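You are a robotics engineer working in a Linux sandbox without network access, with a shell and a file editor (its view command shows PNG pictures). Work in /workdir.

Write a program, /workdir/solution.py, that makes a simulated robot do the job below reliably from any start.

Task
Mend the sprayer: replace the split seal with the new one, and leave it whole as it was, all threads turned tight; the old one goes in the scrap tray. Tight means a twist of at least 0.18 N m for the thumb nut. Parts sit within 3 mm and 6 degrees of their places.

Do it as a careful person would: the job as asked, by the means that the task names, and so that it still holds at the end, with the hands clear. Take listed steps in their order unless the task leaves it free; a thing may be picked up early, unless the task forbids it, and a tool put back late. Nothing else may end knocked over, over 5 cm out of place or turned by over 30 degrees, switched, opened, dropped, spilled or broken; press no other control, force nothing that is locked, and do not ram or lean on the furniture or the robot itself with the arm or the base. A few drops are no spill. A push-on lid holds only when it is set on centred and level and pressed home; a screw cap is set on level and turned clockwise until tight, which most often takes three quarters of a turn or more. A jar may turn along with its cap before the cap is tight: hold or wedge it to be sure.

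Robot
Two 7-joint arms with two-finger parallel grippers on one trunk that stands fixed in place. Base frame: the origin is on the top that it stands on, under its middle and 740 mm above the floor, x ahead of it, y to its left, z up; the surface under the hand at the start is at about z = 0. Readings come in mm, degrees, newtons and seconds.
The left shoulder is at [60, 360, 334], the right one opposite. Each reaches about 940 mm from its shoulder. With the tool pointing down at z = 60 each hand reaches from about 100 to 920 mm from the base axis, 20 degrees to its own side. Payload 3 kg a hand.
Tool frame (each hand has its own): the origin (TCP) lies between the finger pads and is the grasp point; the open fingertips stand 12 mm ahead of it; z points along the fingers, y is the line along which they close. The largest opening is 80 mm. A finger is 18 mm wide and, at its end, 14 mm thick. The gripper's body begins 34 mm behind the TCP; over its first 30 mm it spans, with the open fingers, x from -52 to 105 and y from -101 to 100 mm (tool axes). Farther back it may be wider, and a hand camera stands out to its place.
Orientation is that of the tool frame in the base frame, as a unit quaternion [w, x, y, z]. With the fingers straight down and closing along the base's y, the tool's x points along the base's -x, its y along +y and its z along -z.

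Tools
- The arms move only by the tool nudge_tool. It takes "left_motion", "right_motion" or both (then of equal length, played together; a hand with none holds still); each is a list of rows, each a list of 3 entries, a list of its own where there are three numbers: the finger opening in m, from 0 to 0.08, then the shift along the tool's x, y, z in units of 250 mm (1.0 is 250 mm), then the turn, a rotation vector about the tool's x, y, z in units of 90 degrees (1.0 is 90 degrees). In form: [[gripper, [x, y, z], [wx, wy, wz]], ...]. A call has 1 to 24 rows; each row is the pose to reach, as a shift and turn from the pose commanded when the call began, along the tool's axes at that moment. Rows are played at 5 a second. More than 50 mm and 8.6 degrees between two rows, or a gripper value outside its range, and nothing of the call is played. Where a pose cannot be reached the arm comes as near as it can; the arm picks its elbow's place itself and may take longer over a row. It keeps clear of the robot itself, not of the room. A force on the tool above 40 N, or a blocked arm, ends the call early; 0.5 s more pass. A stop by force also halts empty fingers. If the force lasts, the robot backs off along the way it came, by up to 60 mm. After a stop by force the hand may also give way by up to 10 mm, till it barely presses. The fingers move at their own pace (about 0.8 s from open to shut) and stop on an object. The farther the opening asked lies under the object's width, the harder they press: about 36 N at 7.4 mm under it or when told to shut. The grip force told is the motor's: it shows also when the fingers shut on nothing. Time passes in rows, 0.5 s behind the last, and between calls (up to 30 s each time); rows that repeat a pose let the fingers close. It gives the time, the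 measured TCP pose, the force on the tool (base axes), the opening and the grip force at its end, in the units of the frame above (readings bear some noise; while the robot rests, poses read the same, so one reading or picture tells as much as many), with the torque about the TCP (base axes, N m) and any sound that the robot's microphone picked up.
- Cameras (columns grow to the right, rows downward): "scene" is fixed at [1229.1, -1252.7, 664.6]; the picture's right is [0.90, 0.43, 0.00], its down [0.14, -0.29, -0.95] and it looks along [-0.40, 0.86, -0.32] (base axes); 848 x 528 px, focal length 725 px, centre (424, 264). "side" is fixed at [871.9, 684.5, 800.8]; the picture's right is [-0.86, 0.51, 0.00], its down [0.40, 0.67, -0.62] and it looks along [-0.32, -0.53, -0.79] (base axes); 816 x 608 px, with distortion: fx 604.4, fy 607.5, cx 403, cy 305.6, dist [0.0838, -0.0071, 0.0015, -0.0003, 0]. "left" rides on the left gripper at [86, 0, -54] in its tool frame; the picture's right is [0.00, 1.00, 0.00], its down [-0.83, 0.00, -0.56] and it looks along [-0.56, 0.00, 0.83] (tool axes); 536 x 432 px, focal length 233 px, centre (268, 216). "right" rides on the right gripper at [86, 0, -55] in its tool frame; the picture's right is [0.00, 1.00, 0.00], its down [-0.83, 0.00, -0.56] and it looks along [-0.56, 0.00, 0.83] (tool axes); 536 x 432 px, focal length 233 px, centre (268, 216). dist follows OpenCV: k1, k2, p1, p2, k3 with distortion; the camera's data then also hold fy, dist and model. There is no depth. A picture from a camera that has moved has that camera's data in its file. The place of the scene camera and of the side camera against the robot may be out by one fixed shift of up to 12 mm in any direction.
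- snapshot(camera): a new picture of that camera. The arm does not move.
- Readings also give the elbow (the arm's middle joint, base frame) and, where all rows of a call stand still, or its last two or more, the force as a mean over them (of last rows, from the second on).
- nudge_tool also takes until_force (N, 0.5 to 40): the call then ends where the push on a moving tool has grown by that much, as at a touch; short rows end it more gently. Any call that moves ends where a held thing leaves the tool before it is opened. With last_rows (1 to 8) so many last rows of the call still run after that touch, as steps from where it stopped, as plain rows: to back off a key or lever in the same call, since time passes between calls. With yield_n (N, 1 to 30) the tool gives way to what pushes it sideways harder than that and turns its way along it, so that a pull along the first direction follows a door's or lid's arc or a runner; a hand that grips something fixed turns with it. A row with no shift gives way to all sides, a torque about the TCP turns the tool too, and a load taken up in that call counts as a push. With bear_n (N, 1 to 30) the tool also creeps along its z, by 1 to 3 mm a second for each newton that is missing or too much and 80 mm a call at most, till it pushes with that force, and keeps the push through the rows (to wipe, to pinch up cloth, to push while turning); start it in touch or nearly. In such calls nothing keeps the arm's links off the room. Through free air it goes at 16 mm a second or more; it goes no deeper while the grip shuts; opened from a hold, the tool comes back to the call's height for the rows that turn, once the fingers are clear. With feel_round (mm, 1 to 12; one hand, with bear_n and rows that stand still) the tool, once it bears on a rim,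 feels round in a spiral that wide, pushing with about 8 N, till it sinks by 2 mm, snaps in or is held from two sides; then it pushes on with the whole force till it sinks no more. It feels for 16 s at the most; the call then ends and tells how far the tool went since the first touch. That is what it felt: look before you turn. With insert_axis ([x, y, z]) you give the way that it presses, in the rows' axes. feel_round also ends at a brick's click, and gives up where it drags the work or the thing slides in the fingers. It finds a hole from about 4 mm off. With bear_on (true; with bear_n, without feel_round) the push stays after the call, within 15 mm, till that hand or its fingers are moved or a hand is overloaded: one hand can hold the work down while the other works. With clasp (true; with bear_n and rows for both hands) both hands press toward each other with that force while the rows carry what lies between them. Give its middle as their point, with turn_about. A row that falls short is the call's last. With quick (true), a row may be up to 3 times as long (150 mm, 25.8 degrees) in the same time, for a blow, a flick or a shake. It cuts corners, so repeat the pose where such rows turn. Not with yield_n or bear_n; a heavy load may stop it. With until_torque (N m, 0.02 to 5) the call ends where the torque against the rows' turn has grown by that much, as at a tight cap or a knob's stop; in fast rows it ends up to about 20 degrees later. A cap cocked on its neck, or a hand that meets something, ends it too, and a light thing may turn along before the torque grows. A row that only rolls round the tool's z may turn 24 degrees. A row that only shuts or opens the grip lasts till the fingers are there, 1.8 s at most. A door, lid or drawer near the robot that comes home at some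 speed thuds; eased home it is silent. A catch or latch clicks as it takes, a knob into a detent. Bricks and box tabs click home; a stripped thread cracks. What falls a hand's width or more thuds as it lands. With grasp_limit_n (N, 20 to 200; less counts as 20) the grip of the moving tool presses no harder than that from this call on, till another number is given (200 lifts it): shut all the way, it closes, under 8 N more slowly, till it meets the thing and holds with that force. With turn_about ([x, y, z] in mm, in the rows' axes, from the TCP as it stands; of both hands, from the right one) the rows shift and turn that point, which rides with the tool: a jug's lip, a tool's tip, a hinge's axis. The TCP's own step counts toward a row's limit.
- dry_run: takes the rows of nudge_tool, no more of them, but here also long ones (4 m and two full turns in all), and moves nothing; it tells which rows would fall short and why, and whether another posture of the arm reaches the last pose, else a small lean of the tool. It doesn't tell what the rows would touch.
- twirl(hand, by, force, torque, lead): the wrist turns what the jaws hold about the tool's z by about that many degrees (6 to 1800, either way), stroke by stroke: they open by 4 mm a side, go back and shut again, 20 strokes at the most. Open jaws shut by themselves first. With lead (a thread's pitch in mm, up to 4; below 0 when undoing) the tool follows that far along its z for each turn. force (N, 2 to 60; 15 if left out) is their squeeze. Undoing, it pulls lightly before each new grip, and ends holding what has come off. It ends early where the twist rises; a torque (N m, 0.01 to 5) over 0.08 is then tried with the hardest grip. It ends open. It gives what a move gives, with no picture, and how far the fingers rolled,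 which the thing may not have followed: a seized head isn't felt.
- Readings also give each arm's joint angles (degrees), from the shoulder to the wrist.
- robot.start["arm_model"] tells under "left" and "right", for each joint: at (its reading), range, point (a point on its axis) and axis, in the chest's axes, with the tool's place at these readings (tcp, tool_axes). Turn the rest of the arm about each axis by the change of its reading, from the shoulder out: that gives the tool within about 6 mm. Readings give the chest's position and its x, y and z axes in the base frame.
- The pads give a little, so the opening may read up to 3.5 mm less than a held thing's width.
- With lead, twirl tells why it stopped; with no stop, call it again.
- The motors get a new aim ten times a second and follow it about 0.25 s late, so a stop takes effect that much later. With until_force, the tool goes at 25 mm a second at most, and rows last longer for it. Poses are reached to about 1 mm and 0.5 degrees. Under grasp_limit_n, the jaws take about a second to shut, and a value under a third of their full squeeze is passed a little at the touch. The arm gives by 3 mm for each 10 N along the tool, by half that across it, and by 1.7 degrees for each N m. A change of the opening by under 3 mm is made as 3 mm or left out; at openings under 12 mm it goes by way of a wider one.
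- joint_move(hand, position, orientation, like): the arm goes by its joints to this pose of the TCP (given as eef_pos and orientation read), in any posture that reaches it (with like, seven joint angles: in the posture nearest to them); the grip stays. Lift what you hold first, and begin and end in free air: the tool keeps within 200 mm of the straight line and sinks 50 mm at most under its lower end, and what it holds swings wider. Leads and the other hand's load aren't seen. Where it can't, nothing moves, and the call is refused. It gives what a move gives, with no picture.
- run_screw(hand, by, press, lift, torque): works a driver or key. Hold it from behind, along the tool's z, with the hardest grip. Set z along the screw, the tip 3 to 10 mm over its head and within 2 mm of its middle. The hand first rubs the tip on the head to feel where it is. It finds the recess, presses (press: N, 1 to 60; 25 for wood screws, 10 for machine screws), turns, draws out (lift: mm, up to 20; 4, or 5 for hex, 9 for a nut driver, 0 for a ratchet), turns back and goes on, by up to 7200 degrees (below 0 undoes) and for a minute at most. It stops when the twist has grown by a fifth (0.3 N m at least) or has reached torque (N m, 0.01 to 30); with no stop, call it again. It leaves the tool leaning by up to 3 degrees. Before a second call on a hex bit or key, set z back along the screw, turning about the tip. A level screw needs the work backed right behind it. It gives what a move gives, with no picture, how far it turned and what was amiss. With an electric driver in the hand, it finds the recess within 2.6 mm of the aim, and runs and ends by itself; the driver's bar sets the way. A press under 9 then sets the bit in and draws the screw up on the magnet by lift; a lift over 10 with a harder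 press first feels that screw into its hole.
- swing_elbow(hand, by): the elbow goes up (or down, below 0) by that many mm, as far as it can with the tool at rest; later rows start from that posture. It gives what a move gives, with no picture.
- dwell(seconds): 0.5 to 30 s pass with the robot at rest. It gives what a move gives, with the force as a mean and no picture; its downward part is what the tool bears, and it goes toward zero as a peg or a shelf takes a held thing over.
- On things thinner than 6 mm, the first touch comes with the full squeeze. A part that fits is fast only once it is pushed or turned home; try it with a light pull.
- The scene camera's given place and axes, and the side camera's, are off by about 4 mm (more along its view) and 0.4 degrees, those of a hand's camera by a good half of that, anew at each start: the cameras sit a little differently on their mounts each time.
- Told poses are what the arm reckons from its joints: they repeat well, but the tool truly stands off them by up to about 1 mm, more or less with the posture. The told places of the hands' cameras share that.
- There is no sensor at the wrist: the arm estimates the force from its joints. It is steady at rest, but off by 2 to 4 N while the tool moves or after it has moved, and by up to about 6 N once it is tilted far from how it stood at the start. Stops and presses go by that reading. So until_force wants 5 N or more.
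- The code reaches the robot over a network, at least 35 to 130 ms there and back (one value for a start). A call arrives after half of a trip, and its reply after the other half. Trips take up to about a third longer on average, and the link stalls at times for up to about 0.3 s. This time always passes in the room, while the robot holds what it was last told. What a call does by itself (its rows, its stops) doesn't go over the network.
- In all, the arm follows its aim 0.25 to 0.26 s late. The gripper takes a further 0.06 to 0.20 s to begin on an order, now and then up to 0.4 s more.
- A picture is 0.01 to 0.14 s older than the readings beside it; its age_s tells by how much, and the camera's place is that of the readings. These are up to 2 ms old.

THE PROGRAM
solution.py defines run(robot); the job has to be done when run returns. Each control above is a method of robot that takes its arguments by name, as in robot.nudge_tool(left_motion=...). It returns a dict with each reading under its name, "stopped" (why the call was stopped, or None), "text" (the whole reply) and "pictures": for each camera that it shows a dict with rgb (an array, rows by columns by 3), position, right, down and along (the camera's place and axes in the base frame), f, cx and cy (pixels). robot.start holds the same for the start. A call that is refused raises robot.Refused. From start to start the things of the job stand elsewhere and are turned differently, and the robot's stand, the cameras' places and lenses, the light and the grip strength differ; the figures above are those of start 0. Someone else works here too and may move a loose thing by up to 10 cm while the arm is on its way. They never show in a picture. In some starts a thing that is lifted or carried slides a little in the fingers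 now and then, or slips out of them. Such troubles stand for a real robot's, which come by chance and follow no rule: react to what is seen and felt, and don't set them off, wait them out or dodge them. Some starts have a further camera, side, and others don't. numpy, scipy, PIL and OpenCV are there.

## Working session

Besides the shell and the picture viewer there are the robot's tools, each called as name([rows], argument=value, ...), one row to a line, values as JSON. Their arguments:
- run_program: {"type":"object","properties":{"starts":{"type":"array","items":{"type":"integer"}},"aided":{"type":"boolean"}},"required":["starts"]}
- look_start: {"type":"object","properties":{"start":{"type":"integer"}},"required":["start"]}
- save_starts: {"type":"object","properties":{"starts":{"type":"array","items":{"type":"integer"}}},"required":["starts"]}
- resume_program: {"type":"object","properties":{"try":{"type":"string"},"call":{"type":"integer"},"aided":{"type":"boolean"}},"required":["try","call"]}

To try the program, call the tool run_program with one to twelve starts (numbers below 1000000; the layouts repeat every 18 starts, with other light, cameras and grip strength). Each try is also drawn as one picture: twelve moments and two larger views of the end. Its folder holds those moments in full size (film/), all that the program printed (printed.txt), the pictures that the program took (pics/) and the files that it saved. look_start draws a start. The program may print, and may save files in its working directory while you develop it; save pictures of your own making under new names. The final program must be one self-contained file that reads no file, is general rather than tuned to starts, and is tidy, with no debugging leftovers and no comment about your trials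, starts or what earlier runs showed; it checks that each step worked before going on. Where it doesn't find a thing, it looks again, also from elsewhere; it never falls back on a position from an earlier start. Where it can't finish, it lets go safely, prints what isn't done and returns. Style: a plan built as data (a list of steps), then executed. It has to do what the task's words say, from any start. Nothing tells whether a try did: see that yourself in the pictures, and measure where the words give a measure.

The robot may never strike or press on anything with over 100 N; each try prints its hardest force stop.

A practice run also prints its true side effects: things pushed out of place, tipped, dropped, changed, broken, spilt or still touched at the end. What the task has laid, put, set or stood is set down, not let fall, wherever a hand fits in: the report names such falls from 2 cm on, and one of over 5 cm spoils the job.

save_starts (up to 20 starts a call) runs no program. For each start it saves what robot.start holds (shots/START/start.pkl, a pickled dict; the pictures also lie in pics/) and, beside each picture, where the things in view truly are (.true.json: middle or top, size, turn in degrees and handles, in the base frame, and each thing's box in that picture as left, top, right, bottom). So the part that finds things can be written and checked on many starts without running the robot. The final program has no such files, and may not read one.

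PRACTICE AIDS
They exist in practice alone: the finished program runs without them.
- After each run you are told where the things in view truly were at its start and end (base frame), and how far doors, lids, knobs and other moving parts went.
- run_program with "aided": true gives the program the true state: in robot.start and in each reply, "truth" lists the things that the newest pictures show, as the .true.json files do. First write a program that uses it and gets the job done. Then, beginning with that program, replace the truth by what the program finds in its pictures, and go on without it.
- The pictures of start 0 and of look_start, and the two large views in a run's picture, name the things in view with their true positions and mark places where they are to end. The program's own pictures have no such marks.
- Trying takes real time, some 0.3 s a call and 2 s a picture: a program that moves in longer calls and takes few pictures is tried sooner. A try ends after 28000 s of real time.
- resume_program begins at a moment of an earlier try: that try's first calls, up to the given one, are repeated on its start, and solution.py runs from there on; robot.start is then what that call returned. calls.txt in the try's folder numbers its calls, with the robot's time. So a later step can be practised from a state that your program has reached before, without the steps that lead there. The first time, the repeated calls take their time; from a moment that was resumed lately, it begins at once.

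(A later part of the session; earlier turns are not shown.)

run_program(starts=[1,3])

```text
start 1: the program ran to its end; ended at 633 s after 285 calls; force stops 0; side effects: none; picture: runs/012_start1/film.png
truly, at the start (base frame, mm): spray valve middle [528.0, -46.0, 63.0], turned 90.0 degrees; new seal middle [430.0, -336.0, 21.0], turned 90.0 degrees; brass diffuser middle [528.0, -13.0, 89.0], turned 90.0 degrees; rubber bumper middle [528.0, -13.0, 101.0], turned 90.0 degrees; spray face middle [528.0, -13.0, 110.0], turned 90.0 degrees; thumb nut middle [528.0, -13.0, 126.0], turned 90.0 degrees; split seal middle [528.0, -13.0, 80.0], turned 90.0 degrees; spray scrap top [588.0, 260.0, 4.0], turned 90.0 degrees; scrap tray middle [588.0, 260.0, 14.0], turned 90.0 degrees; white parts board middle [530.0, -337.0, 8.0], turned 90.0 degrees; sprayer leaflet middle [223.0, 22.0, 133.0], turned 88.0 degrees
truly, at the end (base frame, mm): spray valve middle [527.0, -46.0, 63.0], turned 90.0 degrees; new seal middle [527.0, -12.0, 79.0], turned 90.0 degrees; brass diffuser middle [526.0, -13.0, 89.0], turned 90.0 degrees; rubber bumper middle [526.0, -12.0, 101.0], turned 89.0 degrees; spray face middle [526.0, -12.0, 110.0], turned 90.0 degrees; thumb nut middle [527.0, -12.0, 126.0], turned 41.0 degrees; split seal middle [588.0, 262.0, 9.0], turned 89.0 degrees; spray scrap top [588.0, 260.0, 4.0], turned 90.0 degrees; white parts board middle [530.0, -337.0, 8.0], turned 89.0 degrees; scrap tray middle [588.0, 260.0, 14.0], turned 90.0 degrees
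Done: the sprayer has its new seal, the thumb nut is tight, the old seal is in the tray.

start 3: the program ran to its end; ended at 135 s after 103 calls; force stops 0; side effects: none; picture: runs/012_start3/film.png
truly, at the start (base frame, mm): spray valve middle [534.0, -137.0, 63.0], turned 91.0 degrees; new seal middle [442.0, -429.0, 21.0], turned 91.0 degrees; brass diffuser middle [534.0, -104.0, 89.0], turned 91.0 degrees; rubber bumper middle [534.0, -104.0, 101.0], turned 91.0 degrees; spray face middle [534.0, -104.0, 110.0], turned 91.0 degrees; thumb nut middle [534.0, -104.0, 126.0], turned 91.0 degrees; split seal middle [534.0, -104.0, 80.0], turned 91.0 degrees; spray scrap top [510.0, 200.0, 4.0], turned 109.0 degrees; scrap tray middle [510.0, 200.0, 14.0], turned 109.0 degrees; white parts board middle [542.0, -428.0, 8.0], turned 91.0 degrees
truly, at the end (base frame, mm): spray valve middle [534.0, -137.0, 63.0], turned 91.0 degrees; new seal middle [442.0, -429.0, 21.0], turned 91.0 degrees; brass diffuser middle [534.0, -104.0, 89.0], turned 91.0 degrees; rubber bumper middle [534.0, -104.0, 101.0], turned 91.0 degrees; spray face middle [534.0, -104.0, 110.0], turned 91.0 degrees; thumb nut middle [534.0, -104.0, 126.0], turned 91.0 degrees; split seal middle [534.0, -104.0, 80.0], turned 91.0 degrees; spray scrap top [510.0, 200.0, 4.0], turned 109.0 degrees; white parts board middle [542.0, -428.0, 8.0], turned 91.0 degrees; scrap tray middle [510.0, 200.0, 14.0], turned 109.0 degrees
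ready the left hand's camera: the left hand did not get where it was sent
ready the left hand's camera: the left hand did not get where it was sent
ready the left hand's camera: the left hand did not get where it was sent
ready the left hand's camera: the left hand did not get where it was sent
ready the left hand's camera: the left hand did not get where it was sent
ready the left hand's camera: the left hand did not get where it was sent
Not done: ready the left hand's camera; unscrew the thumb nut; take off the spray face; take off the bumper; take off the diffuser; put the split seal in the scrap tray; put on the new seal; put on the diffuser; put on the bumper; put on the spray face; screw the thumb nut tight.
```

```bash
cd /workdir && ls runs/012_start3 && grep -n "=====" runs/012_start3/log.txt && sed -n '/ready the left/,$p' runs/012_start3/log.txt | head -32 | cut -c1-170
```

```text
calls.txt
film
film.png
log.txt
pics
printed.txt
solution.py
1:===== find the sprayer
38:===== find the board and the new seal
45:===== find the scrap tray
50:===== ready the left hand's camera
141:===== take the hands away
===== ready the left hand's camera
  43.0 l nudge aim [ 558.5 -104.3  165. ] err [ 0.2 -0.3 -0.1] w 80.0 F [-0.7  0.1  0.8] Mz -0.12 q [31.  14.  48.9]  
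      look 12 left tcp [558.7, -104.6, 164.9] yaw -0.11 pitch 0.0 w 80.0 err [0.0, 0.0, 0.0, 0.0, 0.0, 0.0]
      fit find_stem n1 r17.6 [ 533.5 -104.3    0. ] -> [ 535.8 -105.2    0. ] tilt 0.0 q 0.65
  44.3 l nudge aim [ 605.8 -105.2  165. ] err [ 0.8  0.6 -0.1] w 80.0 F [-0.4 -1.3 -0.2] Mz 0.1 q [30.2 12.9 45.8]  
      look 13 left tcp [606.6, -104.6, 164.9] yaw -0.11 pitch 0.0 w 80.0 err [0.0, 0.0, 0.0, 0.0, 0.0, 0.0]
  45.9 l nudge aim [570.8 -30.2 165. ] err [0.2 0.7 0.1] w 80.0 F [-1.1 -1.5 -0.4] Mz 0.04 q [25.1 13.3 42.7]  
      look 14 left tcp [571.0, -29.5, 165.1] yaw -0.11 pitch 0.0 w 80.0 err [0.0, 0.0, 0.0, 0.0, 0.0, 0.0]
  47.7 l nudge aim [ 570.8 -180.2  165. ] err [-0.  -0.2 -0.3] w 80.0 F [-0.2  0.3  0.1] Mz 0.02 q [37.3 13.1 51.9]  
      look 15 left tcp [570.8, -180.4, 164.7] yaw -0.11 pitch 0.0 w 80.0 err [0.0, 0.0, 0.0, 0.0, 0.0, 0.0]
  49.3 l nudge aim [ 535.8 -105.2  165. ] err [-0.2 -0.4  0.3] w 80.0 F [ 0.6 -0.6  1.6] Mz -0.03 q [32.2 13.8 50.2]  
      look 16 left tcp [535.6, -105.6, 165.3] yaw -0.11 pitch 0.0 w 80.0 err [0.0, 0.0, 0.0, 0.0, 0.0, 0.0]
  52.0 l nudge aim [545.8 -87.9 165. ] err [ 0.2 -0.2  0. ] w 80.0 F [-1.1 -0.4 -0.1] Mz -0.02 q [ 40.2   2.7 104.3]  
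      look 17 left tcp [546.0, -88.1, 165.0] yaw 60.41 pitch 0.0 w 80.0 err [0.0, 0.0, 0.0, 0.0, 0.0, 0.0]
  54.5 l nudge aim [525.8 -87.9 165. ] err [ 1.7 -1.5  0. ] w 80.0 F [-1.2  0.4  0.5] Mz 0.03 q [103.7 -93.5 118.8]  
## ready the left hand's camera: the left hand did not get where it was sent
  58.5 l nudge aim [ 560.8 -105.2  165. ] err [-0.4  0.4 -0.3] w 80.0 F [-0.3 -0.5  1. ] Mz 0.04 q [ 96.6 -84.5   8.1]  
      look 18 left tcp [560.4, -104.8, 164.7] yaw -0.11 pitch 0.0 w 80.0 err [0.0, 0.0, 0.0, 0.0, 0.0, 0.0]
      fit find_stem n1 r17.6 [ 535.8 -105.2    0. ] -> [ 536.7 -105.4    0. ] tilt 0.0 q 0.68
  59.9 l nudge aim [ 606.7 -105.4  165. ] err [ 0.3  0.4 -0.3] w 80.0 F [ 0.4 -0.4  0.7] Mz -0.14 q [ 87.8 -83.7   9.3]  
      look 19 left tcp [607.0, -105.0, 164.7] yaw 0.11 pitch 0.0 w 80.0 err [0.0, 0.0, 0.0, 0.0, 0.0, 0.0]
  61.4 l nudge aim [571.7 -30.4 165. ] err [-0.6  0.2 -0.4] w 80.0 F [-0.2  0.6  0. ] Mz -0.02 q [ 98.1 -86.   -1.1]  
      look 20 left tcp [571.1, -30.2, 164.6] yaw 0.11 pitch 0.0 w 80.0 err [0.0, 0.0, 0.0, 0.0, 0.0, 0.0]
  63.1 l nudge aim [ 571.7 -180.4  165. ] err [-1.  -0.5 -0.1] w 80.0 F [ 0.9  0.3 -0.2] Mz 0.24 q [ 88.5 -82.8  19. ]  
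      look 21 left tcp [570.7, -180.9, 164.9] yaw 0.11 pitch 0.0 w 80.0 err [0.0, 0.0, 0.0, 0.0, 0.0, 0.0]
  64.7 l nudge aim [ 536.7 -105.4  165. ] err [0.5 0.  0.3] w 80.0 F [ 0.7 -0.8  0. ] Mz 0.13 q [101.2 -85.4   7.9]  
      look 22 left tcp [537.2, -105.4, 165.3] yaw 0.00 pitch 0.0 w 80.0 err [0.0, 0.0, 0.0, 0.0, 0.0, 0.0]
  67.2 l nudge aim [546.7 -88.1 165. ] err [0.3 0.4 0.3] w 80.0 F [-0.2 -1.8 -0.8] Mz -0.14 q [100.4 -87.2  65.5]  
      look 23 left tcp [547.0, -87.7, 165.3] yaw 59.90 pitch 0.0 w 80.0 err [0.0, 0.0, 0.0, 0.0, 0.0, 0.0]
  69.7 l nudge aim [526.7 -88.1 165. ] err [ 1.9  0.7 -0.3] w 80.0 F [ 0.   0.5 -0.6] Mz 0.21 q [103.4 -95.1 119. ]  
## ready the left hand's camera: the left hand did not get where it was sent
  73.7 l nudge aim [ 561.7 -105.4  165. ] err [ 0.3 -0.3  0.4] w 80.0 F [-0.8 -0.2  0.4] Mz 0.17 q [ 96.6 -87.1   7.4]  
```

```bash
cd /workdir && sed -n '/== put on the diffuser/,/== put on the bumper/p;/== screw the/,$p' runs/012_start1/log.txt | grep -v "look\|seen_on_stem" | cut -c1-175 | sed 's/  */ /g' | head -120
```

```text
===== put on the diffuser
 330.6 r nudge aim [ 627.6 -291.5 165. ] err [-0.5 -0.3 -0.1] w 63.0 F [ 1.1 0.8 -0.7] Mz 0.06 q [-14.6 21.8 13.8] 
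 fit spot_part n1 r18 [ 600.6 -290.5 8. ] -> [ 602. -291.5 7. ] tilt 0.0 q 0.94
 332.2 r nudge aim [ 602. -291.5 165. ] err [-0.5 0. -0.4] w 54.0 F [ 0.8 1.9 -1.6] Mz 0.09 q [-15.2 22.3 13.3] 
 333.8 r nudge aim [ 602. -291.5 53. ] err [-0.6 0.6 0.3] w 54.0 F [-0.2 1.1 -1.1] Mz 0.09 q [-10.2 15.8 19.5] 
 fit confirm n2 r18 [ 602. -291.5 7. ] -> [ 601.9 -291.6 8.1] tilt 1.0 q 0.90
 fit confirm n1 r18 [ 601.9 -291.6 8.1] -> [ 602. -291.6 8.1] tilt 1.0 q 0.87
 334.8 r nudge aim [ 601.9 -291.6 39.1] err [0.2 0.1 0.1] w 54.0 F [-0.1 0.1 -0.9] Mz 0.08 q [-9.5 14.8 20.1] 
 336.6 r nudge aim [ 601.9 -291.6 22.1] err [-0.2 0.4 0.1] w 54.0 F [ 0.3 0.6 -1.8] Mz 0.31 q [-8.4 13.6 20.9] 
 fit confirm n1 r18 [ 601.9 -291.6 8.1] -> [ 603.4 -291. 8.1] tilt 0.0 q 0.84
 fit confirm n1 r18 [ 603.4 -291. 8.1] -> [ 603.4 -291. 8.1] tilt 0.0 q 0.84
 338.3 r nudge aim [ 601.8 -291.4 22.1] err [-0.1 0.2 0.2] w 35.1 F [ 0.4 0.5 -2. ] Mz 0.3 q [-8.4 13.6 20.9] 
 339.5 r nudge aim [ 601.8 -291.3 57.2] err [-0.4 0.1 -0.3] w 35.1 F [ 1.6 0.7 -1.3] Mz -0.01 q [-10.1 15.8 19.1] 
 341.9 r nudge aim [433.7 -12.9 165. ] err [ 0.5 -0.2 0.8] w 35.1 F [ 0.2 -0.1 -2.4] Mz 0.07 q [12.2 30.2 48.9] 
 343.3 r nudge aim [553.7 -12.9 165. ] err [ 0.1 -1. -0.4] w 35.1 F [ 0.8 1.7 -1.9] Mz 0.29 q [ 9. 27.1 45.4] 
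 fit find_stem n1 r4.2 [528.7 -12.9 0. ] -> [527.9 -12.9 0. ] tilt 0.0 q 0.63
 fit find_stem n1 r4.2 [527.9 -12.9 0. ] -> [528.1 -12.7 0. ] tilt 0.0 q 0.68
 fit check_load n1 r18 [555.5 -13.9 150.4] -> [556. -13.8 150.4] tilt 0.0 q 0.79
 fit check_load n1 r18 [555.5 -13.9 150.4] -> [556.6 -13.8 149.8] tilt 0.0 q 0.80
 fit check_load n1 r18 [556.6 -13.8 149.8] -> [555.9 -13.8 150.3] tilt 0.9 q 0.82
 344.3 r nudge aim [526. -12.8 153.5] err [0.3 0.1 0.2] w 35.1 F [ 0.3 1.1 -1.4] Mz -0.09 q [ 9.7 27.5 47.2] 
 345.3 r nudge aim [526. -12.8 144.5] err [-0.1 0.1 -0.5] w 35.1 F [ 1. 0.5 -1.2] Mz 0.18 q [10. 27. 47.7] 
 346.1 r nudge aim [526. -12.9 142.5] err [ 0.1 0.2 -0.1] w 35.1 F [ 1.1 0.1 -1. ] Mz 0.22 q [10.1 26.9 47.8] 
 348.3 r nudge aim [526. -12.8 130.5] err [ 1.2 -0.3 1. ] w 35.1 F [ 4.4 0.7 -0.3] Mz 0.21 q [10.7 26.1 48.4] 
 351.1 r nudge aim [526. -12.8 98.7] err [ 1.2 -0.2 0.4] w 35.1 F [ 4.4 1.9 -0.5] Mz 0.1 q [12.3 24. 50.1] 
 352.7 r nudge aim [526.4 -12.9 98.8] err [-0.9 0. -0.4] w 54.3 F [ 0.5 0.3 -1.7] Mz 0.06 q [12.3 24. 50.1] 
 353.7 r nudge aim [526.1 -12.9 165. ] err [-0.9 -0.2 -0.2] w 54.3 F [-0.2 2.3 -2.4] Mz 0.0 q [ 9.8 27.5 46.3] 
 354.7 r nudge aim [528.1 -12.7 165. ] err [-0.8 0.2 -0.2] w 54.3 F [-0.6 0.5 -0.7] Mz 0.02 q [ 9.9 27.4 46.2] 
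 356.0 r nudge aim [588.1 -12.6 165. ] err [-0.4 -0.2 0.2] w 54.3 F [0.8 0.9 0. ] Mz 0.22 q [10.3 24.9 43.4] 
===== put on the bumper
===== screw the thumb nut tight
 415.5 r nudge aim [ 535.5 -291.2 165. ] err [-0.4 -0.2 -0.7] w 37.2 F [ 1.9 0.3 -1.9] Mz 0.19 q [-11.6 19.5 10. ] 
 fit spot_part n1 r13.1 [ 509.4 -291.3 8. ] -> [ 510.9 -291.3 8.2] tilt 0.0 q 0.93
 fit spot_part n1 r13.1 [ 479.4 -414.3 8. ] -> [ 479.4 -414.1 7.5] tilt 0.0 q 0.24
 fit spot_part n1 r13.1 [ 514.4 -163.3 8. ] -> [ 515.1 -162.7 10.6] tilt 0.0 q 0.41
 fit spot_part n1 r13.1 [ 566.4 -126.3 8. ] -> [ 566.4 -126.2 8.3] tilt 0.0 q 0.24
 fit spot_part n1 r13.1 [ 491.4 -119.3 8. ] -> [ 491.4 -118.4 10.8] tilt 0.0 q 0.20
 fit spot_part n1 r13.1 [ 479.4 -414.1 7.5] -> [ 479.4 -413.6 7.1] tilt 0.4 q 0.22
 fit spot_part n1 r13.1 [ 515.1 -162.7 10.6] -> [ 515.9 -162.9 10.6] tilt 0.2 q 0.40
 fit spot_part n1 r13.1 [ 566.4 -126.2 8.3] -> [ 565.7 -125.9 8.3] tilt 4.7 q 0.25
 fit spot_part n1 r13.1 [ 491.4 -118.4 10.8] -> [ 491.3 -118.1 10.9] tilt 4.0 q 0.21
 417.4 r nudge aim [ 510.9 -291.3 165. ] err [-0. 0.1 -0.8] w 44.1 F [ 1.9 0.7 -1.3] Mz 0.21 q [-11.4 19.9 8.9] 
 418.8 r nudge aim [ 510.9 -291.3 54.2] err [-0.5 -0.1 -0. ] w 44.1 F [ 0. 0.4 -0.9] Mz 0.13 q [-10.2 15.7 21.1] 
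 fit confirm n2 r13.1 [ 510.9 -291.3 8.2] -> [ 511.4 -291. 7.9] tilt 1.7 q 0.88
 fit confirm n1 r13.1 [ 511.4 -291. 7.9] -> [ 511.4 -290.9 7.9] tilt 1.7 q 0.83
 419.8 r nudge aim [ 511.4 -291. 42.6] err [-0.8 0.8 -0.3] w 44.1 F [ 0.6 0.4 -0.7] Mz 0.17 q [-8.8 14.1 22.3] 
 421.8 r nudge aim [ 511.4 -291. 21.9] err [ 0.5 -0.2 0.1] w 44.1 F [ 0.9 1.1 -1.9] Mz 0.11 q [-6.7 11.4 23.9] 
 fit confirm n1 r13.1 [ 511.4 -291. 7.9] -> [ 512.6 -291. 7.9] tilt 0.0 q 0.75
 fit confirm n1 r13.1 [ 512.6 -291. 7.9] -> [ 512.7 -291.1 7.9] tilt 0.0 q 0.75
 423.5 r nudge aim [ 511.5 -291.1 21.9] err [ 0.3 0.3 -0. ] w 25.8 F [ 1.5 0.1 -1.6] Mz -0.04 q [-5.8 10.6 24.6] 
 424.7 r nudge aim [ 511.6 -291. 56.9] err [ 0.2 -0.3 -0.2] w 25.8 F [-1.1 0.5 -1.3] Mz 0.23 q [-9.3 15. 21.3] 
 429.7 r nudge aim [439.4 -35.8 156. ] err [0.7 0.7 0.2] w 25.8 F [-0.4 -0.1 -0.6] Mz -0.03 q [ -22.9 61.9 -105. ] 
 430.7 r nudge aim [432.8 -12.6 165. ] err [-0.5 0.2 -0.2] w 25.8 F [-1. -0.2 -0.9] Mz 0.07 q [ -22.5 64.6 -115.7] 
 431.9 r nudge aim [502.8 -12.6 165. ] err [ 0.8 0.2 -0.2] w 25.8 F [ 0.7 1.5 -1.8] Mz 0.02 q [ -17.3 56.9 -118.7] 
 fit find_stem n1 r4.2 [527.8 -12.6 0. ] -> [527.4 -12.7 0. ] tilt 0.0 q 0.79
 fit find_stem n1 r4.2 [527.4 -12.7 0. ] -> [527.6 -12.7 0. ] tilt 0.0 q 0.50
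 fit check_load n1 r13.1 [502.8 -12.4 150.8] -> [503.2 -12.7 150.8] tilt 0.4 q 0.76
 fit check_load n1 r13.1 [502.8 -12.4 150.8] -> [502.5 -12.4 150.2] tilt 0.4 q 0.80
 fit check_load n1 r13.1 [502.5 -12.4 150.2] -> [502.6 -12.4 150.2] tilt 1.5 q 0.80
 433.2 r nudge aim [528. -12.4 153.3] err [ 0.3 -0.7 -0.1] w 25.8 F [0. 0.9 0.1] Mz 0.3 q [ -14.7 53.5 -119.4] 
 434.2 r nudge aim [528. -12.4 144.3] err [-0.2 0.2 -0.2] w 25.8 F [ 0.8 -0.2 -0.8] Mz 0.2 q [ -13.9 52.4 -118.5] 
 435.0 r nudge aim [528. -12.4 141.3] err [-0.1 0.2 0.4] w 25.8 F [ 0. 0.3 -1.1] Mz 0.28 q [ -13.8 52.2 -118.3] 
 448.8 r nudge aim [527.9 -12.3 141.4] err [-1.3 -0.2 -3.9] w 25.8 F [-0.4 -1.2 -0.7] Mz 0.37 q [ -13. 51.3 -118.1] ank and bears again, or is held from two sides; the com
 456.7 r twirl aim [526.6 -12.5 137.5] err [ 0.2 0.1 -0.7] w 41.1 F [ 0.8 -0.2 -0.3] Mz 0.2 q [16.1 20.8 16.2] 150.0 
 458.0 r nudge aim [526.8 -12.4 136.8] err [ 0. -0.1 -0.1] w 44.1 F [ 1. -0.4 -0.6] Mz 0.2 q [15.7 21.1 15.6] 
 462.8 r nudge aim [527.6 -12.7 136.8] err [-0.5 -0. -0.2] w 44.1 F [ 0.5 1.7 -0.5] Mz 0.01 q [ -8.5 46.3 -121.9] 
 471.5 r twirl aim [527.4 -12.7 136.7] err [-1.6 -0.1 -0.4] w 41.1 F [-0.3 0. -0.8] Mz -0.08 q [19.2 17.6 14. ] 150.0 
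 472.8 r nudge aim [525.8 -12.8 136.3] err [ 0.1 -0.1 0. ] w 44.1 F [-0.3 0. -0.7] Mz -0.09 q [19.2 17.6 14. ] 
 477.4 r nudge aim [527.6 -12.7 136.3] err [0.5 0.5 0.1] w 44.1 F [ 0.5 -0.2 -0.6] Mz 0.27 q [ -5.5 43.1 -123.5] 
 486.5 r twirl aim [527.8 -12.5 136.3] err [-2.2 -0.5 0.3] w 40.8 F [ 0.8 -0.6 -0.7] Mz 0.14 q [19.8 17. 13.4] 150.0 
 487.3 r nudge aim [525.6 -13. 136.6] err [0.1 0. 0.2] w 44.7 F [ 0.5 -0.4 -1.5] Mz 0.07 q [19.7 17. 13.5] 
 491.9 r nudge aim [527.6 -12.7 136.7] err [ 0.2 -0.5 -0.5] w 44.7 F [ 0.6 0.8 -1. ] Mz -0.01 q [ -4.8 42.2 -123.7] 
 500.9 r twirl aim [527.7 -12.9 136.5] err [-2.2 -0.2 0.1] w 40.5 F [-0.8 1.5 -0.6] Mz -0.11 q [20.9 15.9 13.5] 150.0 
 502.2 r nudge aim [525.5 -13.1 136.6] err [ 0.1 -0.1 -0.1] w 44.7 F [-0.8 1.3 -1.3] Mz -0.1 q [20.5 16.2 12.9] 
 506.9 r nudge aim [527.6 -12.7 136.6] err [-0.2 0.3 -1.1] w 44.7 F [-0.5 1.4 -0.5] Mz 0.1 q [ -4.2 41.6 -124.2] 
 515.6 r twirl aim [527.5 -12.6 136.2] err [-1.5 -0.2 -0.2] w 40.8 F [ 0.9 -0.2 -2.1] Mz 0.13 q [21.4 15.4 13.5] 150.0 
 516.9 r nudge aim [526. -12.8 136. ] err [ 0. -0.1 -0.1] w 45.0 F [-0.1 0.1 -0.6] Mz 0.12 q [21.1 15.7 12.9] 
 521.7 r nudge aim [527.6 -12.7 136. ] err [-0.2 0.1 0.4] w 45.0 F [ 0.7 -0.4 -0.8] Mz -0.08 q [ -3.8 41.2 -124.6] 
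 530.2 r twirl aim [527.5 -12.6 136.1] err [-1.4 -0.2 -0.4] w 41.1 F [-0.2 0.6 -1.7] Mz 0.11 q [21.6 15.1 12.9] 150.0 
 531.5 r nudge aim [526.1 -12.8 135.7] err [ 0. 0.1 -0.1] w 44.1 F [ 0.4 0.5 -0.6] Mz 0.03 q [21.6 15.1 12.8] 
 536.2 r nudge aim [527.6 -12.7 135.7] err [ 0.4 0.2 -0.4] w 44.1 F [-1.2 0.2 -1.4] Mz 0.16 q [ -3.3 40.7 -124.5] 
 544.9 r twirl aim [527.7 -12.6 135.5] err [-2.1 -0.5 -0.4] w 41.1 F [ 1.7 -0.1 0.1] Mz -0.02 q [21.9 14.8 12.7] 150.0 
 546.2 r nudge aim [525.6 -13.1 135.1] err [ 0. 0.1 -0.1] w 44.1 F [ 0. 0. -1.] Mz -0.01 q [22.3 14.5 13.2] 
 551.0 r nudge aim [527.6 -12.7 135.1] err [ 0.2 -0.6 0.4] w 44.1 F [-0.3 1.2 -2.8] Mz 0.04 q [ -2.7 40.1 -124.8] 
 559.7 r twirl aim [527.7 -12.9 135.2] err [-1.6 -0.1 -0.3] w 40.8 F [-0.6 -0.3 -0.6] Mz 0.26 q [22.4 14.4 12.5] 150.0 
 561.0 r nudge aim [526.1 -13. 134.9] err [ 0. -0.1 0. ] w 45.0 F [-0.6 -0.3 -0.6] Mz 0.27 q [22.4 14.4 12.5] 
 565.6 r nudge aim [527.6 -12.7 134.9] err [ 0. 0.2 -0.1] w 45.0 F [-0.1 -0.2 -0.4] Mz 0.13 q [ -2.3 39.8 -124.6] 
 574.4 r twirl aim [527.6 -12.6 134.9] err [-1.4 -0.1 -0.3] w 40.8 F [-0.2 0.6 -0.3] Mz 0.25 q [22.9 13.9 13.5] 150.0 
 575.7 r nudge aim [526.2 -12.7 134.6] err [0. 0. 0.] w 44.7 F [-0.2 0.6 -0.2] Mz 0.25 q [22.9 13.9 13.5] 
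 580.5 r nudge aim [527.6 -12.7 134.6] err [ 0. 0.7 -0.2] w 44.7 F [-0.2 -0.1 -0.3] Mz 0.13 q [ -2.6 40. -125. ] 
 604.5 r twirl aim [527.6 -12.4 134.5] err [-0.9 -0.6 -0.7] w 39.6 F [-1. 0.7 -1.4] Mz 0.24 q [ 10.5 26.3 -54.3] 108.0 the twist at the wrist rose to the torque asked for
 605.8 r nudge aim [526.7 -13. 133.8] err [0. 0.1 0. ] w 44.7 F [-0.4 0.7 -1.9] Mz 0.22 q [ 10.8 26. -53.7] 
 608.6 r nudge aim [527.6 -12.7 133.8] err [-0.2 -0.1 0.2] w 44.7 F [-0.6 0.5 -0.5] Mz 0.23 q [ -2.4 39.7 -124.7] 
 624.1 r twirl aim [527.5 -12.7 133.9] err [-0.1 -0.1 0.1] w 40.8 F [ 0.2 1. -1.6] Mz 0.14 q [ 3.6 33.5 -91.9] 33.0 the twist at the wrist rose to the torque asked for
 625.4 r nudge aim [527.4 -12.8 134. ] err [0. 0. 0.] w 44.7 F [ 0.1 0.9 -1.6] Mz 0.13 q [ 3.6 33.4 -91.9] 
 626.2 r nudge aim [527.4 -12.8 165. ] err [ 0.1 -0.1 0.4] w 44.7 F [-0.1 -0.7 -0.2] Mz 0.17 q [ 1.9 35.6 -93.8] 
 627.2 r nudge aim [527.6 -12.7 165. ] err [-0.1 -0.2 0.2] w 44.7 F [-0.2 -0.7 -0.4] Mz 0.17 q [ 1.9 35.6 -93.8] 
 628.5 r nudge aim [479.4 23.1 165. ] err [-0.1 -0.4 0.1] w 44.7 F [ 0.6 0. -1.8] Mz -0.04 q [ 5.5 37.4 -88. ] 
===== take the hands away
 633.4 r nudge aim [ 470. -480. 330.] err [-0.3 0.1 0.1] w 44.7 F [-0.2 0.7 -1.4] Mz 0.15 q [-32.7 15.4 -21.5] 
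## Done: the sprayer has its new seal, the thumb nut is tight, the old seal is in the tray.
```

```bash
cd /workdir && ls && ls dev runs | head -80 && wc dev/part_a.py dev/part_b.py dev/debug.py && cat dev/build.sh
```

```text
__pycache__
dev
out
pics
runs
shots
solution.py
start0
dev:
build.sh
common.py
debug.py
lib0.py
mont.py
part_a.py
part_b.py
t1.py
t2.py
t3.py
t4.py
t5.py
v0.py

runs:
002_start1
003_start1
004_start1
005_start1
006_start1
007_start1
008_start1
009_start2
009_start3
009_start4
009_start5
010_start2
010_start4
010_start5
011_start10
011_start11
011_start12
011_start13
011_start14
011_start15
011_start16
011_start17
011_start6
011_start7
011_start8
011_start9
012_start1
012_start3
  383  2225 17575 dev/part_a.py
  572  3162 27376 dev/part_b.py
   53   230  2140 dev/debug.py
 1008  5617 47091 total
#!/bin/sh
cd /workdir
cat dev/part_a.py dev/part_b.py > solution.py
for f in "$@"; do cat dev/$f.py >> solution.py; done
python -m py_compile solution.py && wc -l solution.py
```

```bash
cd /workdir && cat dev/part_a.py
```

```text
"""Mend the sprayer: take its head apart, swap the split seal for the new one, rebuild it.

Everything is found with the hand cameras. The parts are round, so each is a small model of
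drums and circles whose outline is fitted to the edges in the pictures. Lengths are in mm,
angles in degrees, places in the base frame; a part's place is the middle of its foot.
"""
from dataclasses import dataclass, field

import cv2
import numpy as np
from scipy.ndimage import maximum_filter
from scipy.optimize import least_squares
from scipy.spatial.transform import Rotation

UP = np.array([0.0, 0.0, 1.0])
GOOD, FAINT = 0.52, 0.38  # qualities of a sighting: enough to find a thing, and to confirm one


# ---------------------------------------------------------------- the things of the job

@dataclass(frozen=True)
class Shape:
    """A round body: solid drums (radius, foot, top) and circles on it (radius, height)."""
    drums: tuple
    marks: tuple = ()

    def raised(self, by):
        return Shape(tuple((r, foot + by, top + by) for r, foot, top in self.drums),
                     tuple((r, z + by) for r, z in self.marks))

    def __add__(self, other):
        return Shape(self.drums + other.drums, self.marks + other.marks)


@dataclass(frozen=True)
class Part:
    name: str
    shape: Shape
    colour: str
    band: tuple          # radius and height of a circle on its top that shows the colour
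    seat: float          # height of its foot when it is on the stem
    width: float = 0.0   # where the fingers take it
    grip: float = 14.0   # height of the TCP over its foot in a grasp
    give: float = 0.0    # how far it may squash in the fingers

    @property
    def radius(self):
        return self.shape.drums[0][0]

    @property
    def height(self):
        return self.shape.drums[-1][2]


SEAL = Shape(((22.5, 0, 9),), ((5.3, 9),))
SEAT = Part("valve", Shape(((17.6, 0, 0.3),)), "grey", (12, 0.3), 75.0)
OLD_SEAL = Part("split seal", SEAL, "dark", (15, 9), 75.0, 45, give=4)
NEW_SEAL = Part("new seal", SEAL, "red", (15, 9), 75.0, 45, give=4)
DIFFUSER = Part("diffuser", Shape(((18, 0, 11),), ((5.4, 11),)), "brass", (12, 11), 84.0, 36)
BUMPER = Part("bumper", Shape(((29, 0, 13),), ((23.5, 13), (5.3, 7))), "blue", (26.3, 13), 95.0, 58,
              give=10)
FACE = Part("spray face", Shape(((21, 0, 6), (9.5, 6, 17.3)), ((5.3, 17.3),)), "grey", (19, 6), 102.0,
            19, grip=20)
NUT = Part("thumb nut", Shape(((13.1, 0, 14.7),)), "dark", (9, 14.7), 119.3, 26.5)

STEM_RADIUS, STEM_TIP, STEM_PITCH = 4.2, 125.3, 1.25
PLATE_SIZE, PLATE_TOP = (180, 120), 8.0
BOARD_SIZE, BOARD_TOP = (300, 200), 8.0
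TRAY_SIZE, TRAY_RIM, TRAY_FLOOR = (166, 126), 28.0, 4.0


def stem_shape(parts):
    """The length of the stem that stands out of these parts."""
    foot = max(part.seat + (7 if part is BUMPER else part.height) for part in parts)
    return Shape(((STEM_RADIUS, foot, STEM_TIP - 1.6), (3.0, STEM_TIP - 1.6, STEM_TIP)))


def head_shape(parts):
    """The sprayer's head with these parts on it, standing on z = 0."""
    shape = Shape(()) if NUT in parts else stem_shape(parts)
    for part in parts:
        shape += Shape(part.shape.drums, part.shape.marks if part is parts[-1] else ()).raised(part.seat)
    return shape


# ---------------------------------------------------------------- geometry

@dataclass
class Pose:
    """Where a thing is; for a sighting also how well the pictures bear it out."""
    place: np.ndarray
    axes: np.ndarray = field(default_factory=lambda: np.eye(3))
    quality: float = 0.0

    def carry(self, points):
        """Points of the thing's own frame in the base frame."""
        return self.place + points @ self.axes.T

    def own(self, points):
        """Points of the base frame in the thing's own frame."""
        return (points - self.place) @ np.linalg.inv(self.axes).T

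    @property
    def tilt(self):
        return np.degrees(np.arctan2(np.hypot(*self.axes[:2, 2]), self.axes[2, 2]))


def turn(vector):
    return Rotation.from_rotvec(vector, degrees=True).as_matrix()


def turn_between(start, end):
    """The rotation vector, in the axes of start, that leads to end."""
    return Rotation.from_matrix(start.T @ end).as_rotvec(degrees=True)


def pointing_down(yaw=0.0, pitch=0.0):
    return turn([0, 0, yaw]) @ np.diag([-1.0, 1.0, -1.0]) @ turn([0, pitch, 0])


def yaw_of(axes):
    return np.degrees(np.arctan2(-axes[0, 1], axes[1, 1]))


def at_height(place, z):
    return np.array([place[0], place[1], z], float)


def apart(a, b):
    """Distance between two places as seen from above."""
    return float(np.hypot(a[0] - b[0], a[1] - b[1]))


def circle(radius, z, count):
    angle = np.linspace(0, 2 * np.pi, count, endpoint=False)
    return np.c_[radius * np.cos(angle), radius * np.sin(angle), np.full(count, z)]


def rectangle(size, z, spacing):
    """Points round a rectangle about the origin, and the direction of its side at each."""
    points, directions = [], []
    for along, across in ((0, 1), (1, 0)):
        steps = np.arange(-size[along] / 2 + spacing / 2, size[along] / 2, spacing)
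        for side in (-0.5, 0.5):
            line = np.tile(z * UP, (len(steps), 1))
            line[:, along], line[:, across] = steps, side * size[across]
            points.append(line)
            directions.append(np.tile(np.eye(3)[along], (len(steps), 1)))
    return np.vstack(points), np.vstack(directions)


def outline(shape, eye, around=Shape(())):
    """Points and directions of the shape's edges that show from eye, past itself and around."""
    points, directions = [], []
    for radius, z in [(r, z) for r, *ends in shape.drums for z in ends] + list(shape.marks):
        points.append(circle(radius, z, max(16, int(3 * radius))))
        directions.append(np.cross(UP, points[-1]) / radius)
    distance, bearing = np.hypot(eye[0], eye[1]), np.arctan2(eye[1], eye[0])
    for radius, foot, top in shape.drums:
        if distance > 2 * radius:
            heights = np.arange(foot + 1, top, 1.5)[:, None] * UP
            for angle in bearing + np.array([-1, 1]) * np.arccos(radius / distance):
                points.append(heights + radius * np.array([np.cos(angle), np.sin(angle), 0]))
                directions.append(np.tile(UP, (len(heights), 1)))
    points, directions = np.vstack(points), np.vstack(directions)
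    rays, flat, z = eye - points, points[:, :2], points[:, 2]
    nearest = -(flat * rays[:, :2]).sum(1) / (rays[:, :2] ** 2).sum(1)
    shown = np.ones(len(points), bool)
    for radius, foot, top in shape.drums + around.drums:
        enter, leave = np.maximum((foot - z) / rays[:, 2], 0), (top - z) / rays[:, 2]
        passing = np.linalg.norm(flat + np.clip(nearest, enter, leave)[:, None] * rays[:, :2], axis=1)
        in_recess = (np.linalg.norm(flat, axis=1) < radius - 0.1) & (z > foot + 0.1)
        shown &= (leave < 1e-4) | (passing > radius - 0.05) | in_recess
    return points[shown], directions[shown]


# ---------------------------------------------------------------- pictures

def edge_field(image, faint):
    """For each pixel the direction of its edge, as cosine and sine of twice the angle."""
    dx, dy = cv2.Sobel(image, -1, 1, 0) / 8, cv2.Sobel(image, -1, 0, 1) / 8
    xx, yy, xy = (cv2.GaussianBlur(p.sum(2), (0, 0), 0.6) for p in (dx * dx, dy * dy, dx * dy))
    return np.dstack([yy - xx, -2 * xy]) / (xx + yy + faint ** 2)[..., None]


def doubled(directions):
    x, y = directions[..., 0], directions[..., 1]
    return np.stack([x * x - y * y, 2 * x * y], -1) / (x * x + y * y + 1e-12)[..., None]


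def sample(image, pixels):
    """The image at pixels given as rows by columns by 2; zero outside of it."""
    return cv2.remap(image, pixels.astype(np.float32), None, cv2.INTER_LINEAR)


class View:
    """A picture from a hand's camera, with the hand as it stood."""

    def __init__(self, picture, tool, opening, error):
        self.image = cv2.GaussianBlur(np.asarray(picture["rgb"], np.float32), (0, 0), 0.7)
        self.edges = edge_field(self.image, 2.5)
        self.axes = np.array([picture["right"], picture["down"], picture["along"]], float)
        self.position = np.array(picture["position"], float)
        self.focal = picture["f"]
        self.centre = np.array([picture["cx"], picture["cy"]]) - 0.5
        self.tool, self.opening = tool, opening
        self.error = error  # how the camera truly stands off its told place: shift and turn
        upper = self.image[:len(self.image) // 2].reshape(-1, 3)
        light = upper.sum(1)
        self.white = np.median(upper[light >= np.median(light)], axis=0)

    @property
    def eye(self):
        return self.position + self.error[:3] @ self.axes

    def project(self, points, error=None):
        error = self.error if error is None else error
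        seen = ((points - self.position) @ self.axes.T - error[:3]) @ turn(error[3:])
        return self.centre + self.focal * seen[..., :2] / np.maximum(seen[..., 2:], 1)

    def behind_fingers(self, points):
        local = self.tool.own(points)
        local[:, 1] = np.abs(local[:, 1])
        finger = np.array([[-10, self.opening / 2 - 0.8, -40], [10, self.opening / 2 + 16, 13]])
        crossings = (finger[:, None] - local) / (self.tool.own(self.eye) - local + 1e-9)
        return np.maximum(crossings.min(0).max(1), 0) < crossings.max(0).min(1)

    def agreement(self, points, directions):
        """How well the picture's edges run along lines of points (1 fully, 0 by chance)."""
        pixels = self.project(points)
        expected = doubled(self.project(points + 0.1 * directions) - pixels)
        return (sample(self.edges, pixels) * expected).sum(-1).mean(-1)

    def nearest_edges(self, pixels, normals, reach):
        """How far along each normal the best edge lies, and how strong it is."""
        steps = np.arange(-reach - 1, reach + 1.01, 0.5)
        profile = sample(self.image, pixels[:, None] + steps[:, None] * normals[:, None])
        slope = np.linalg.norm(profile[:, 2:] - profile[:, :-2], axis=2)
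        left, middle, right, steps = slope[:, :-2], slope[:, 1:-1], slope[:, 2:], steps[2:-2]
        merit = ((middle > left) & (middle >= right)) * np.sqrt(middle) * np.exp(-0.5 * (steps / reach) ** 2)
        best = np.arange(len(pixels)), merit.argmax(1)
        bend = np.minimum(left - 2 * middle + right, -1e-6)[best]
        offsets = steps[best[1]] + 0.25 * np.clip((left - right)[best] / bend, -1, 1)
        return offsets, middle[best] * (merit[best] > 0)

    def colours_at(self, points):
        """The colours at lines of points, relative to the picture's white."""
        return sample(self.image, self.project(points)) / self.white

    def from_above(self, centre, half, scale):
        """The plane through centre as seen from above: its points and its edge field."""
        steps = np.arange(-half, half + 1, scale)
        points = centre + np.dstack([*np.meshgrid(steps, steps), np.zeros((len(steps),) * 2)])
        pixels = self.project(points)
        shown = cv2.erode(sample(np.ones(self.image.shape[:2], np.uint8), pixels), np.ones((5, 5)))
        return points, edge_field(sample(self.image, pixels), 2.0) * shown[..., None]


def is_colour(name, colour):
    red, green, blue = np.moveaxis(colour + 0.01, -1, 0)
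    plain = np.minimum(red, blue) > 0.55 * np.maximum(red, blue)
    return {"red": (green < 0.55 * red) & (blue > 0.6 * green),
            "orange": (green < 0.85 * red) & (blue < 0.8 * green),
            "brass": (green > 0.6 * red) & (blue < 0.68 * green),
            "blue": (red < 0.48 * blue) & (green < 0.75 * blue),
            "bluish": red < 0.85 * blue,
            "dark": plain & (green < 0.7),
            "grey": plain,
            "white": plain & (green > 0.7)}[name]


# ---------------------------------------------------------------- finding things in pictures

def fit(views, shape, guess, spread, tilt=0.0, around=Shape(())):
    """Lay the shape's outline on the edges in all views; the guess may be out by spread and tilt."""
    outlines = []
    for view in views:
        points, directions = outline(shape, guess.own(view.eye), around)
        shown = ~view.behind_fingers(guess.carry(points))
        if shown.sum() < 12:
            return Pose(guess.place, guess.axes)
        outlines.append((points[shown], directions[shown]))

    def posed(x):
        return Pose(guess.place + x[:3], turn([x[3], x[4], 0]) @ guess.axes)

    def pixels_at(x, step=0.0):
        pose = posed(x)
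        return [view.project(pose.carry(points + step * directions))
                for view, (points, directions) in zip(views, outlines)]

    def agreement(pose, shifts):
        return np.mean([view.agreement(pose.carry(points) + shifts[:, None], directions @ pose.axes.T)
                        for view, (points, directions) in zip(views, outlines)], axis=0)

    ranges = [np.linspace(-1.5 * s, 1.5 * s, 1 + 2 * min(7, round(1.5 * s + 0.5))) if s else [0] for s in spread]
    shifts = np.stack(np.meshgrid(*ranges), -1).reshape(-1, 3)
    remoteness = ((shifts / np.maximum(spread, 0.1)) ** 2).sum(1)
    x = np.r_[shifts[np.argmax(agreement(guess, shifts) - 0.01 * remoteness)], 0, 0]
    sigma = np.r_[spread, tilt, tilt]
    free = np.flatnonzero(sigma)
    for reach in (6, 5, 4, 3, 2, 2, 1.5) if tilt else (3, 2, 2, 1.5):
        pixels, normals, found = pixels_at(x), [], []
        for view, here, ahead in zip(views, pixels, pixels_at(x, 0.1)):
            along = (ahead - here) / (np.linalg.norm(ahead - here, axis=1, keepdims=True) + 1e-9)
            normals.append(along[:, ::-1] * [1, -1])
            found.append(view.nearest_edges(here, normals[-1], reach))
        pixels, normals, (offsets, strengths) = np.vstack(pixels), np.vstack(normals), np.hstack(found)
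        slopes = np.array([((np.vstack(pixels_at(x + 0.01 * np.eye(5)[k])) - pixels) * normals).sum(1) / 0.01
                           for k in free]).T
        step = np.zeros(len(free))
        for _ in range(4):
            misses = (offsets - slopes @ step) / (0.3 * reach)
            weights = strengths ** 2 / (strengths ** 2 + 80) / (1 + misses ** 2) ** 2
            step = np.linalg.solve(slopes.T @ (weights[:, None] * slopes) + np.diag(sigma[free] ** -2.0),
                                   slopes.T @ (weights * offsets) - x[free] / sigma[free] ** 2)
        x[free] += step
    result = posed(x)
    result.quality = float(agreement(result, np.zeros((1, 3)))[0])
    return result


def best_of(sightings, least=GOOD):
    """The clearest of the sightings, or None if even that is too faint."""
    return max((s for s in sightings if s.quality >= least), key=lambda s: s.quality, default=None)


def camera_error(views, sightings):
    """The error of the camera that makes all views agree on where the sprayer's head stands."""
    rim = circle(BUMPER.radius, BUMPER.seat + BUMPER.height, 8)
    seen = [view.project(sighting.carry(rim)) for view, sighting in zip(views, sightings)]

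    def misses(x):
        pixels = [view.project(rim + at_height(x, 0), x[2:]) - s for view, s in zip(views, seen)]
        return np.r_[np.ravel(pixels), x[2:5] / 2.5, x[5:] / 0.25]

    return least_squares(misses, np.r_[sightings[0].place[:2], np.zeros(6)]).x[2:]


def shows_colour(view, part, sighting):
    colours = view.colours_at(sighting.carry(circle(*part.band, 32))[None])
    return is_colour(part.colour, colours).mean() > 0.45


def peaks(score, count):
    rows, columns = np.nonzero((score == maximum_filter(score, 9)) & (score > 0.1))
    best = np.argsort(-score[rows, columns])[:count]
    return list(zip(rows[best], columns[best]))


def correlate(edges, points, directions, scale):
    """Agreement of a top view's edges with a flat outline, for every place of its middle."""
    cells = np.rint(points[:, :2] / scale).astype(int)
    half = np.abs(cells).max()
    kernel = np.zeros((2 * half + 1, 2 * half + 1, 2), np.float32)
    np.add.at(kernel, (cells[:, 1] + half, cells[:, 0] + half), doubled(directions) / len(points))
    return sum(cv2.filter2D(edges[..., k], -1, kernel[..., k], borderType=cv2.BORDER_CONSTANT) for k in (0, 1))


def round_candidates(view, part, near, reach):
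    """Places at about the height of near where the part's rim and colour show, best first."""
    radius, _, top = part.shape.drums[0]
    points, edges = view.from_above(near + top * UP, reach + radius, 1.0)
    rim = circle(radius, 0, 120)
    score = correlate(edges, rim, np.cross(UP, rim), 1.0)
    found = [Pose(points[peak] - top * UP) for peak in peaks(score, 40)]
    return [s for s in found if apart(s.place, near) < reach and shows_colour(view, part, s)][:5]


def find_rectangle(view, size, colour, near, reach):
    """The clearest rectangle of this size and colour at the height of near, or None."""
    points, edges = view.from_above(near, reach + max(size) / 2, 2.0)
    edges = cv2.resize(cv2.GaussianBlur(edges, (0, 0), 1.2), None, fx=0.5, fy=0.5, interpolation=cv2.INTER_NEAREST)
    points = points[::2, ::2]
    sides, directions = rectangle(size, 0, 4.0)
    inside = rectangle(np.multiply(size, 0.75), 0, 15.0)[0]
    found = []
    for yaw in np.arange(-90, 90, 2.0):
        axes = turn([0, 0, yaw])
        score = correlate(edges, sides @ axes.T, directions @ axes.T, 4.0)
        found += [Pose(points[peak], axes, score[peak]) for peak in peaks(score, 3)]
    return best_of((s for s in found if apart(s.place, near) < reach
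                    and is_colour(colour, view.colours_at(s.carry(inside)[None])).mean() > 0.6), FAINT)
```

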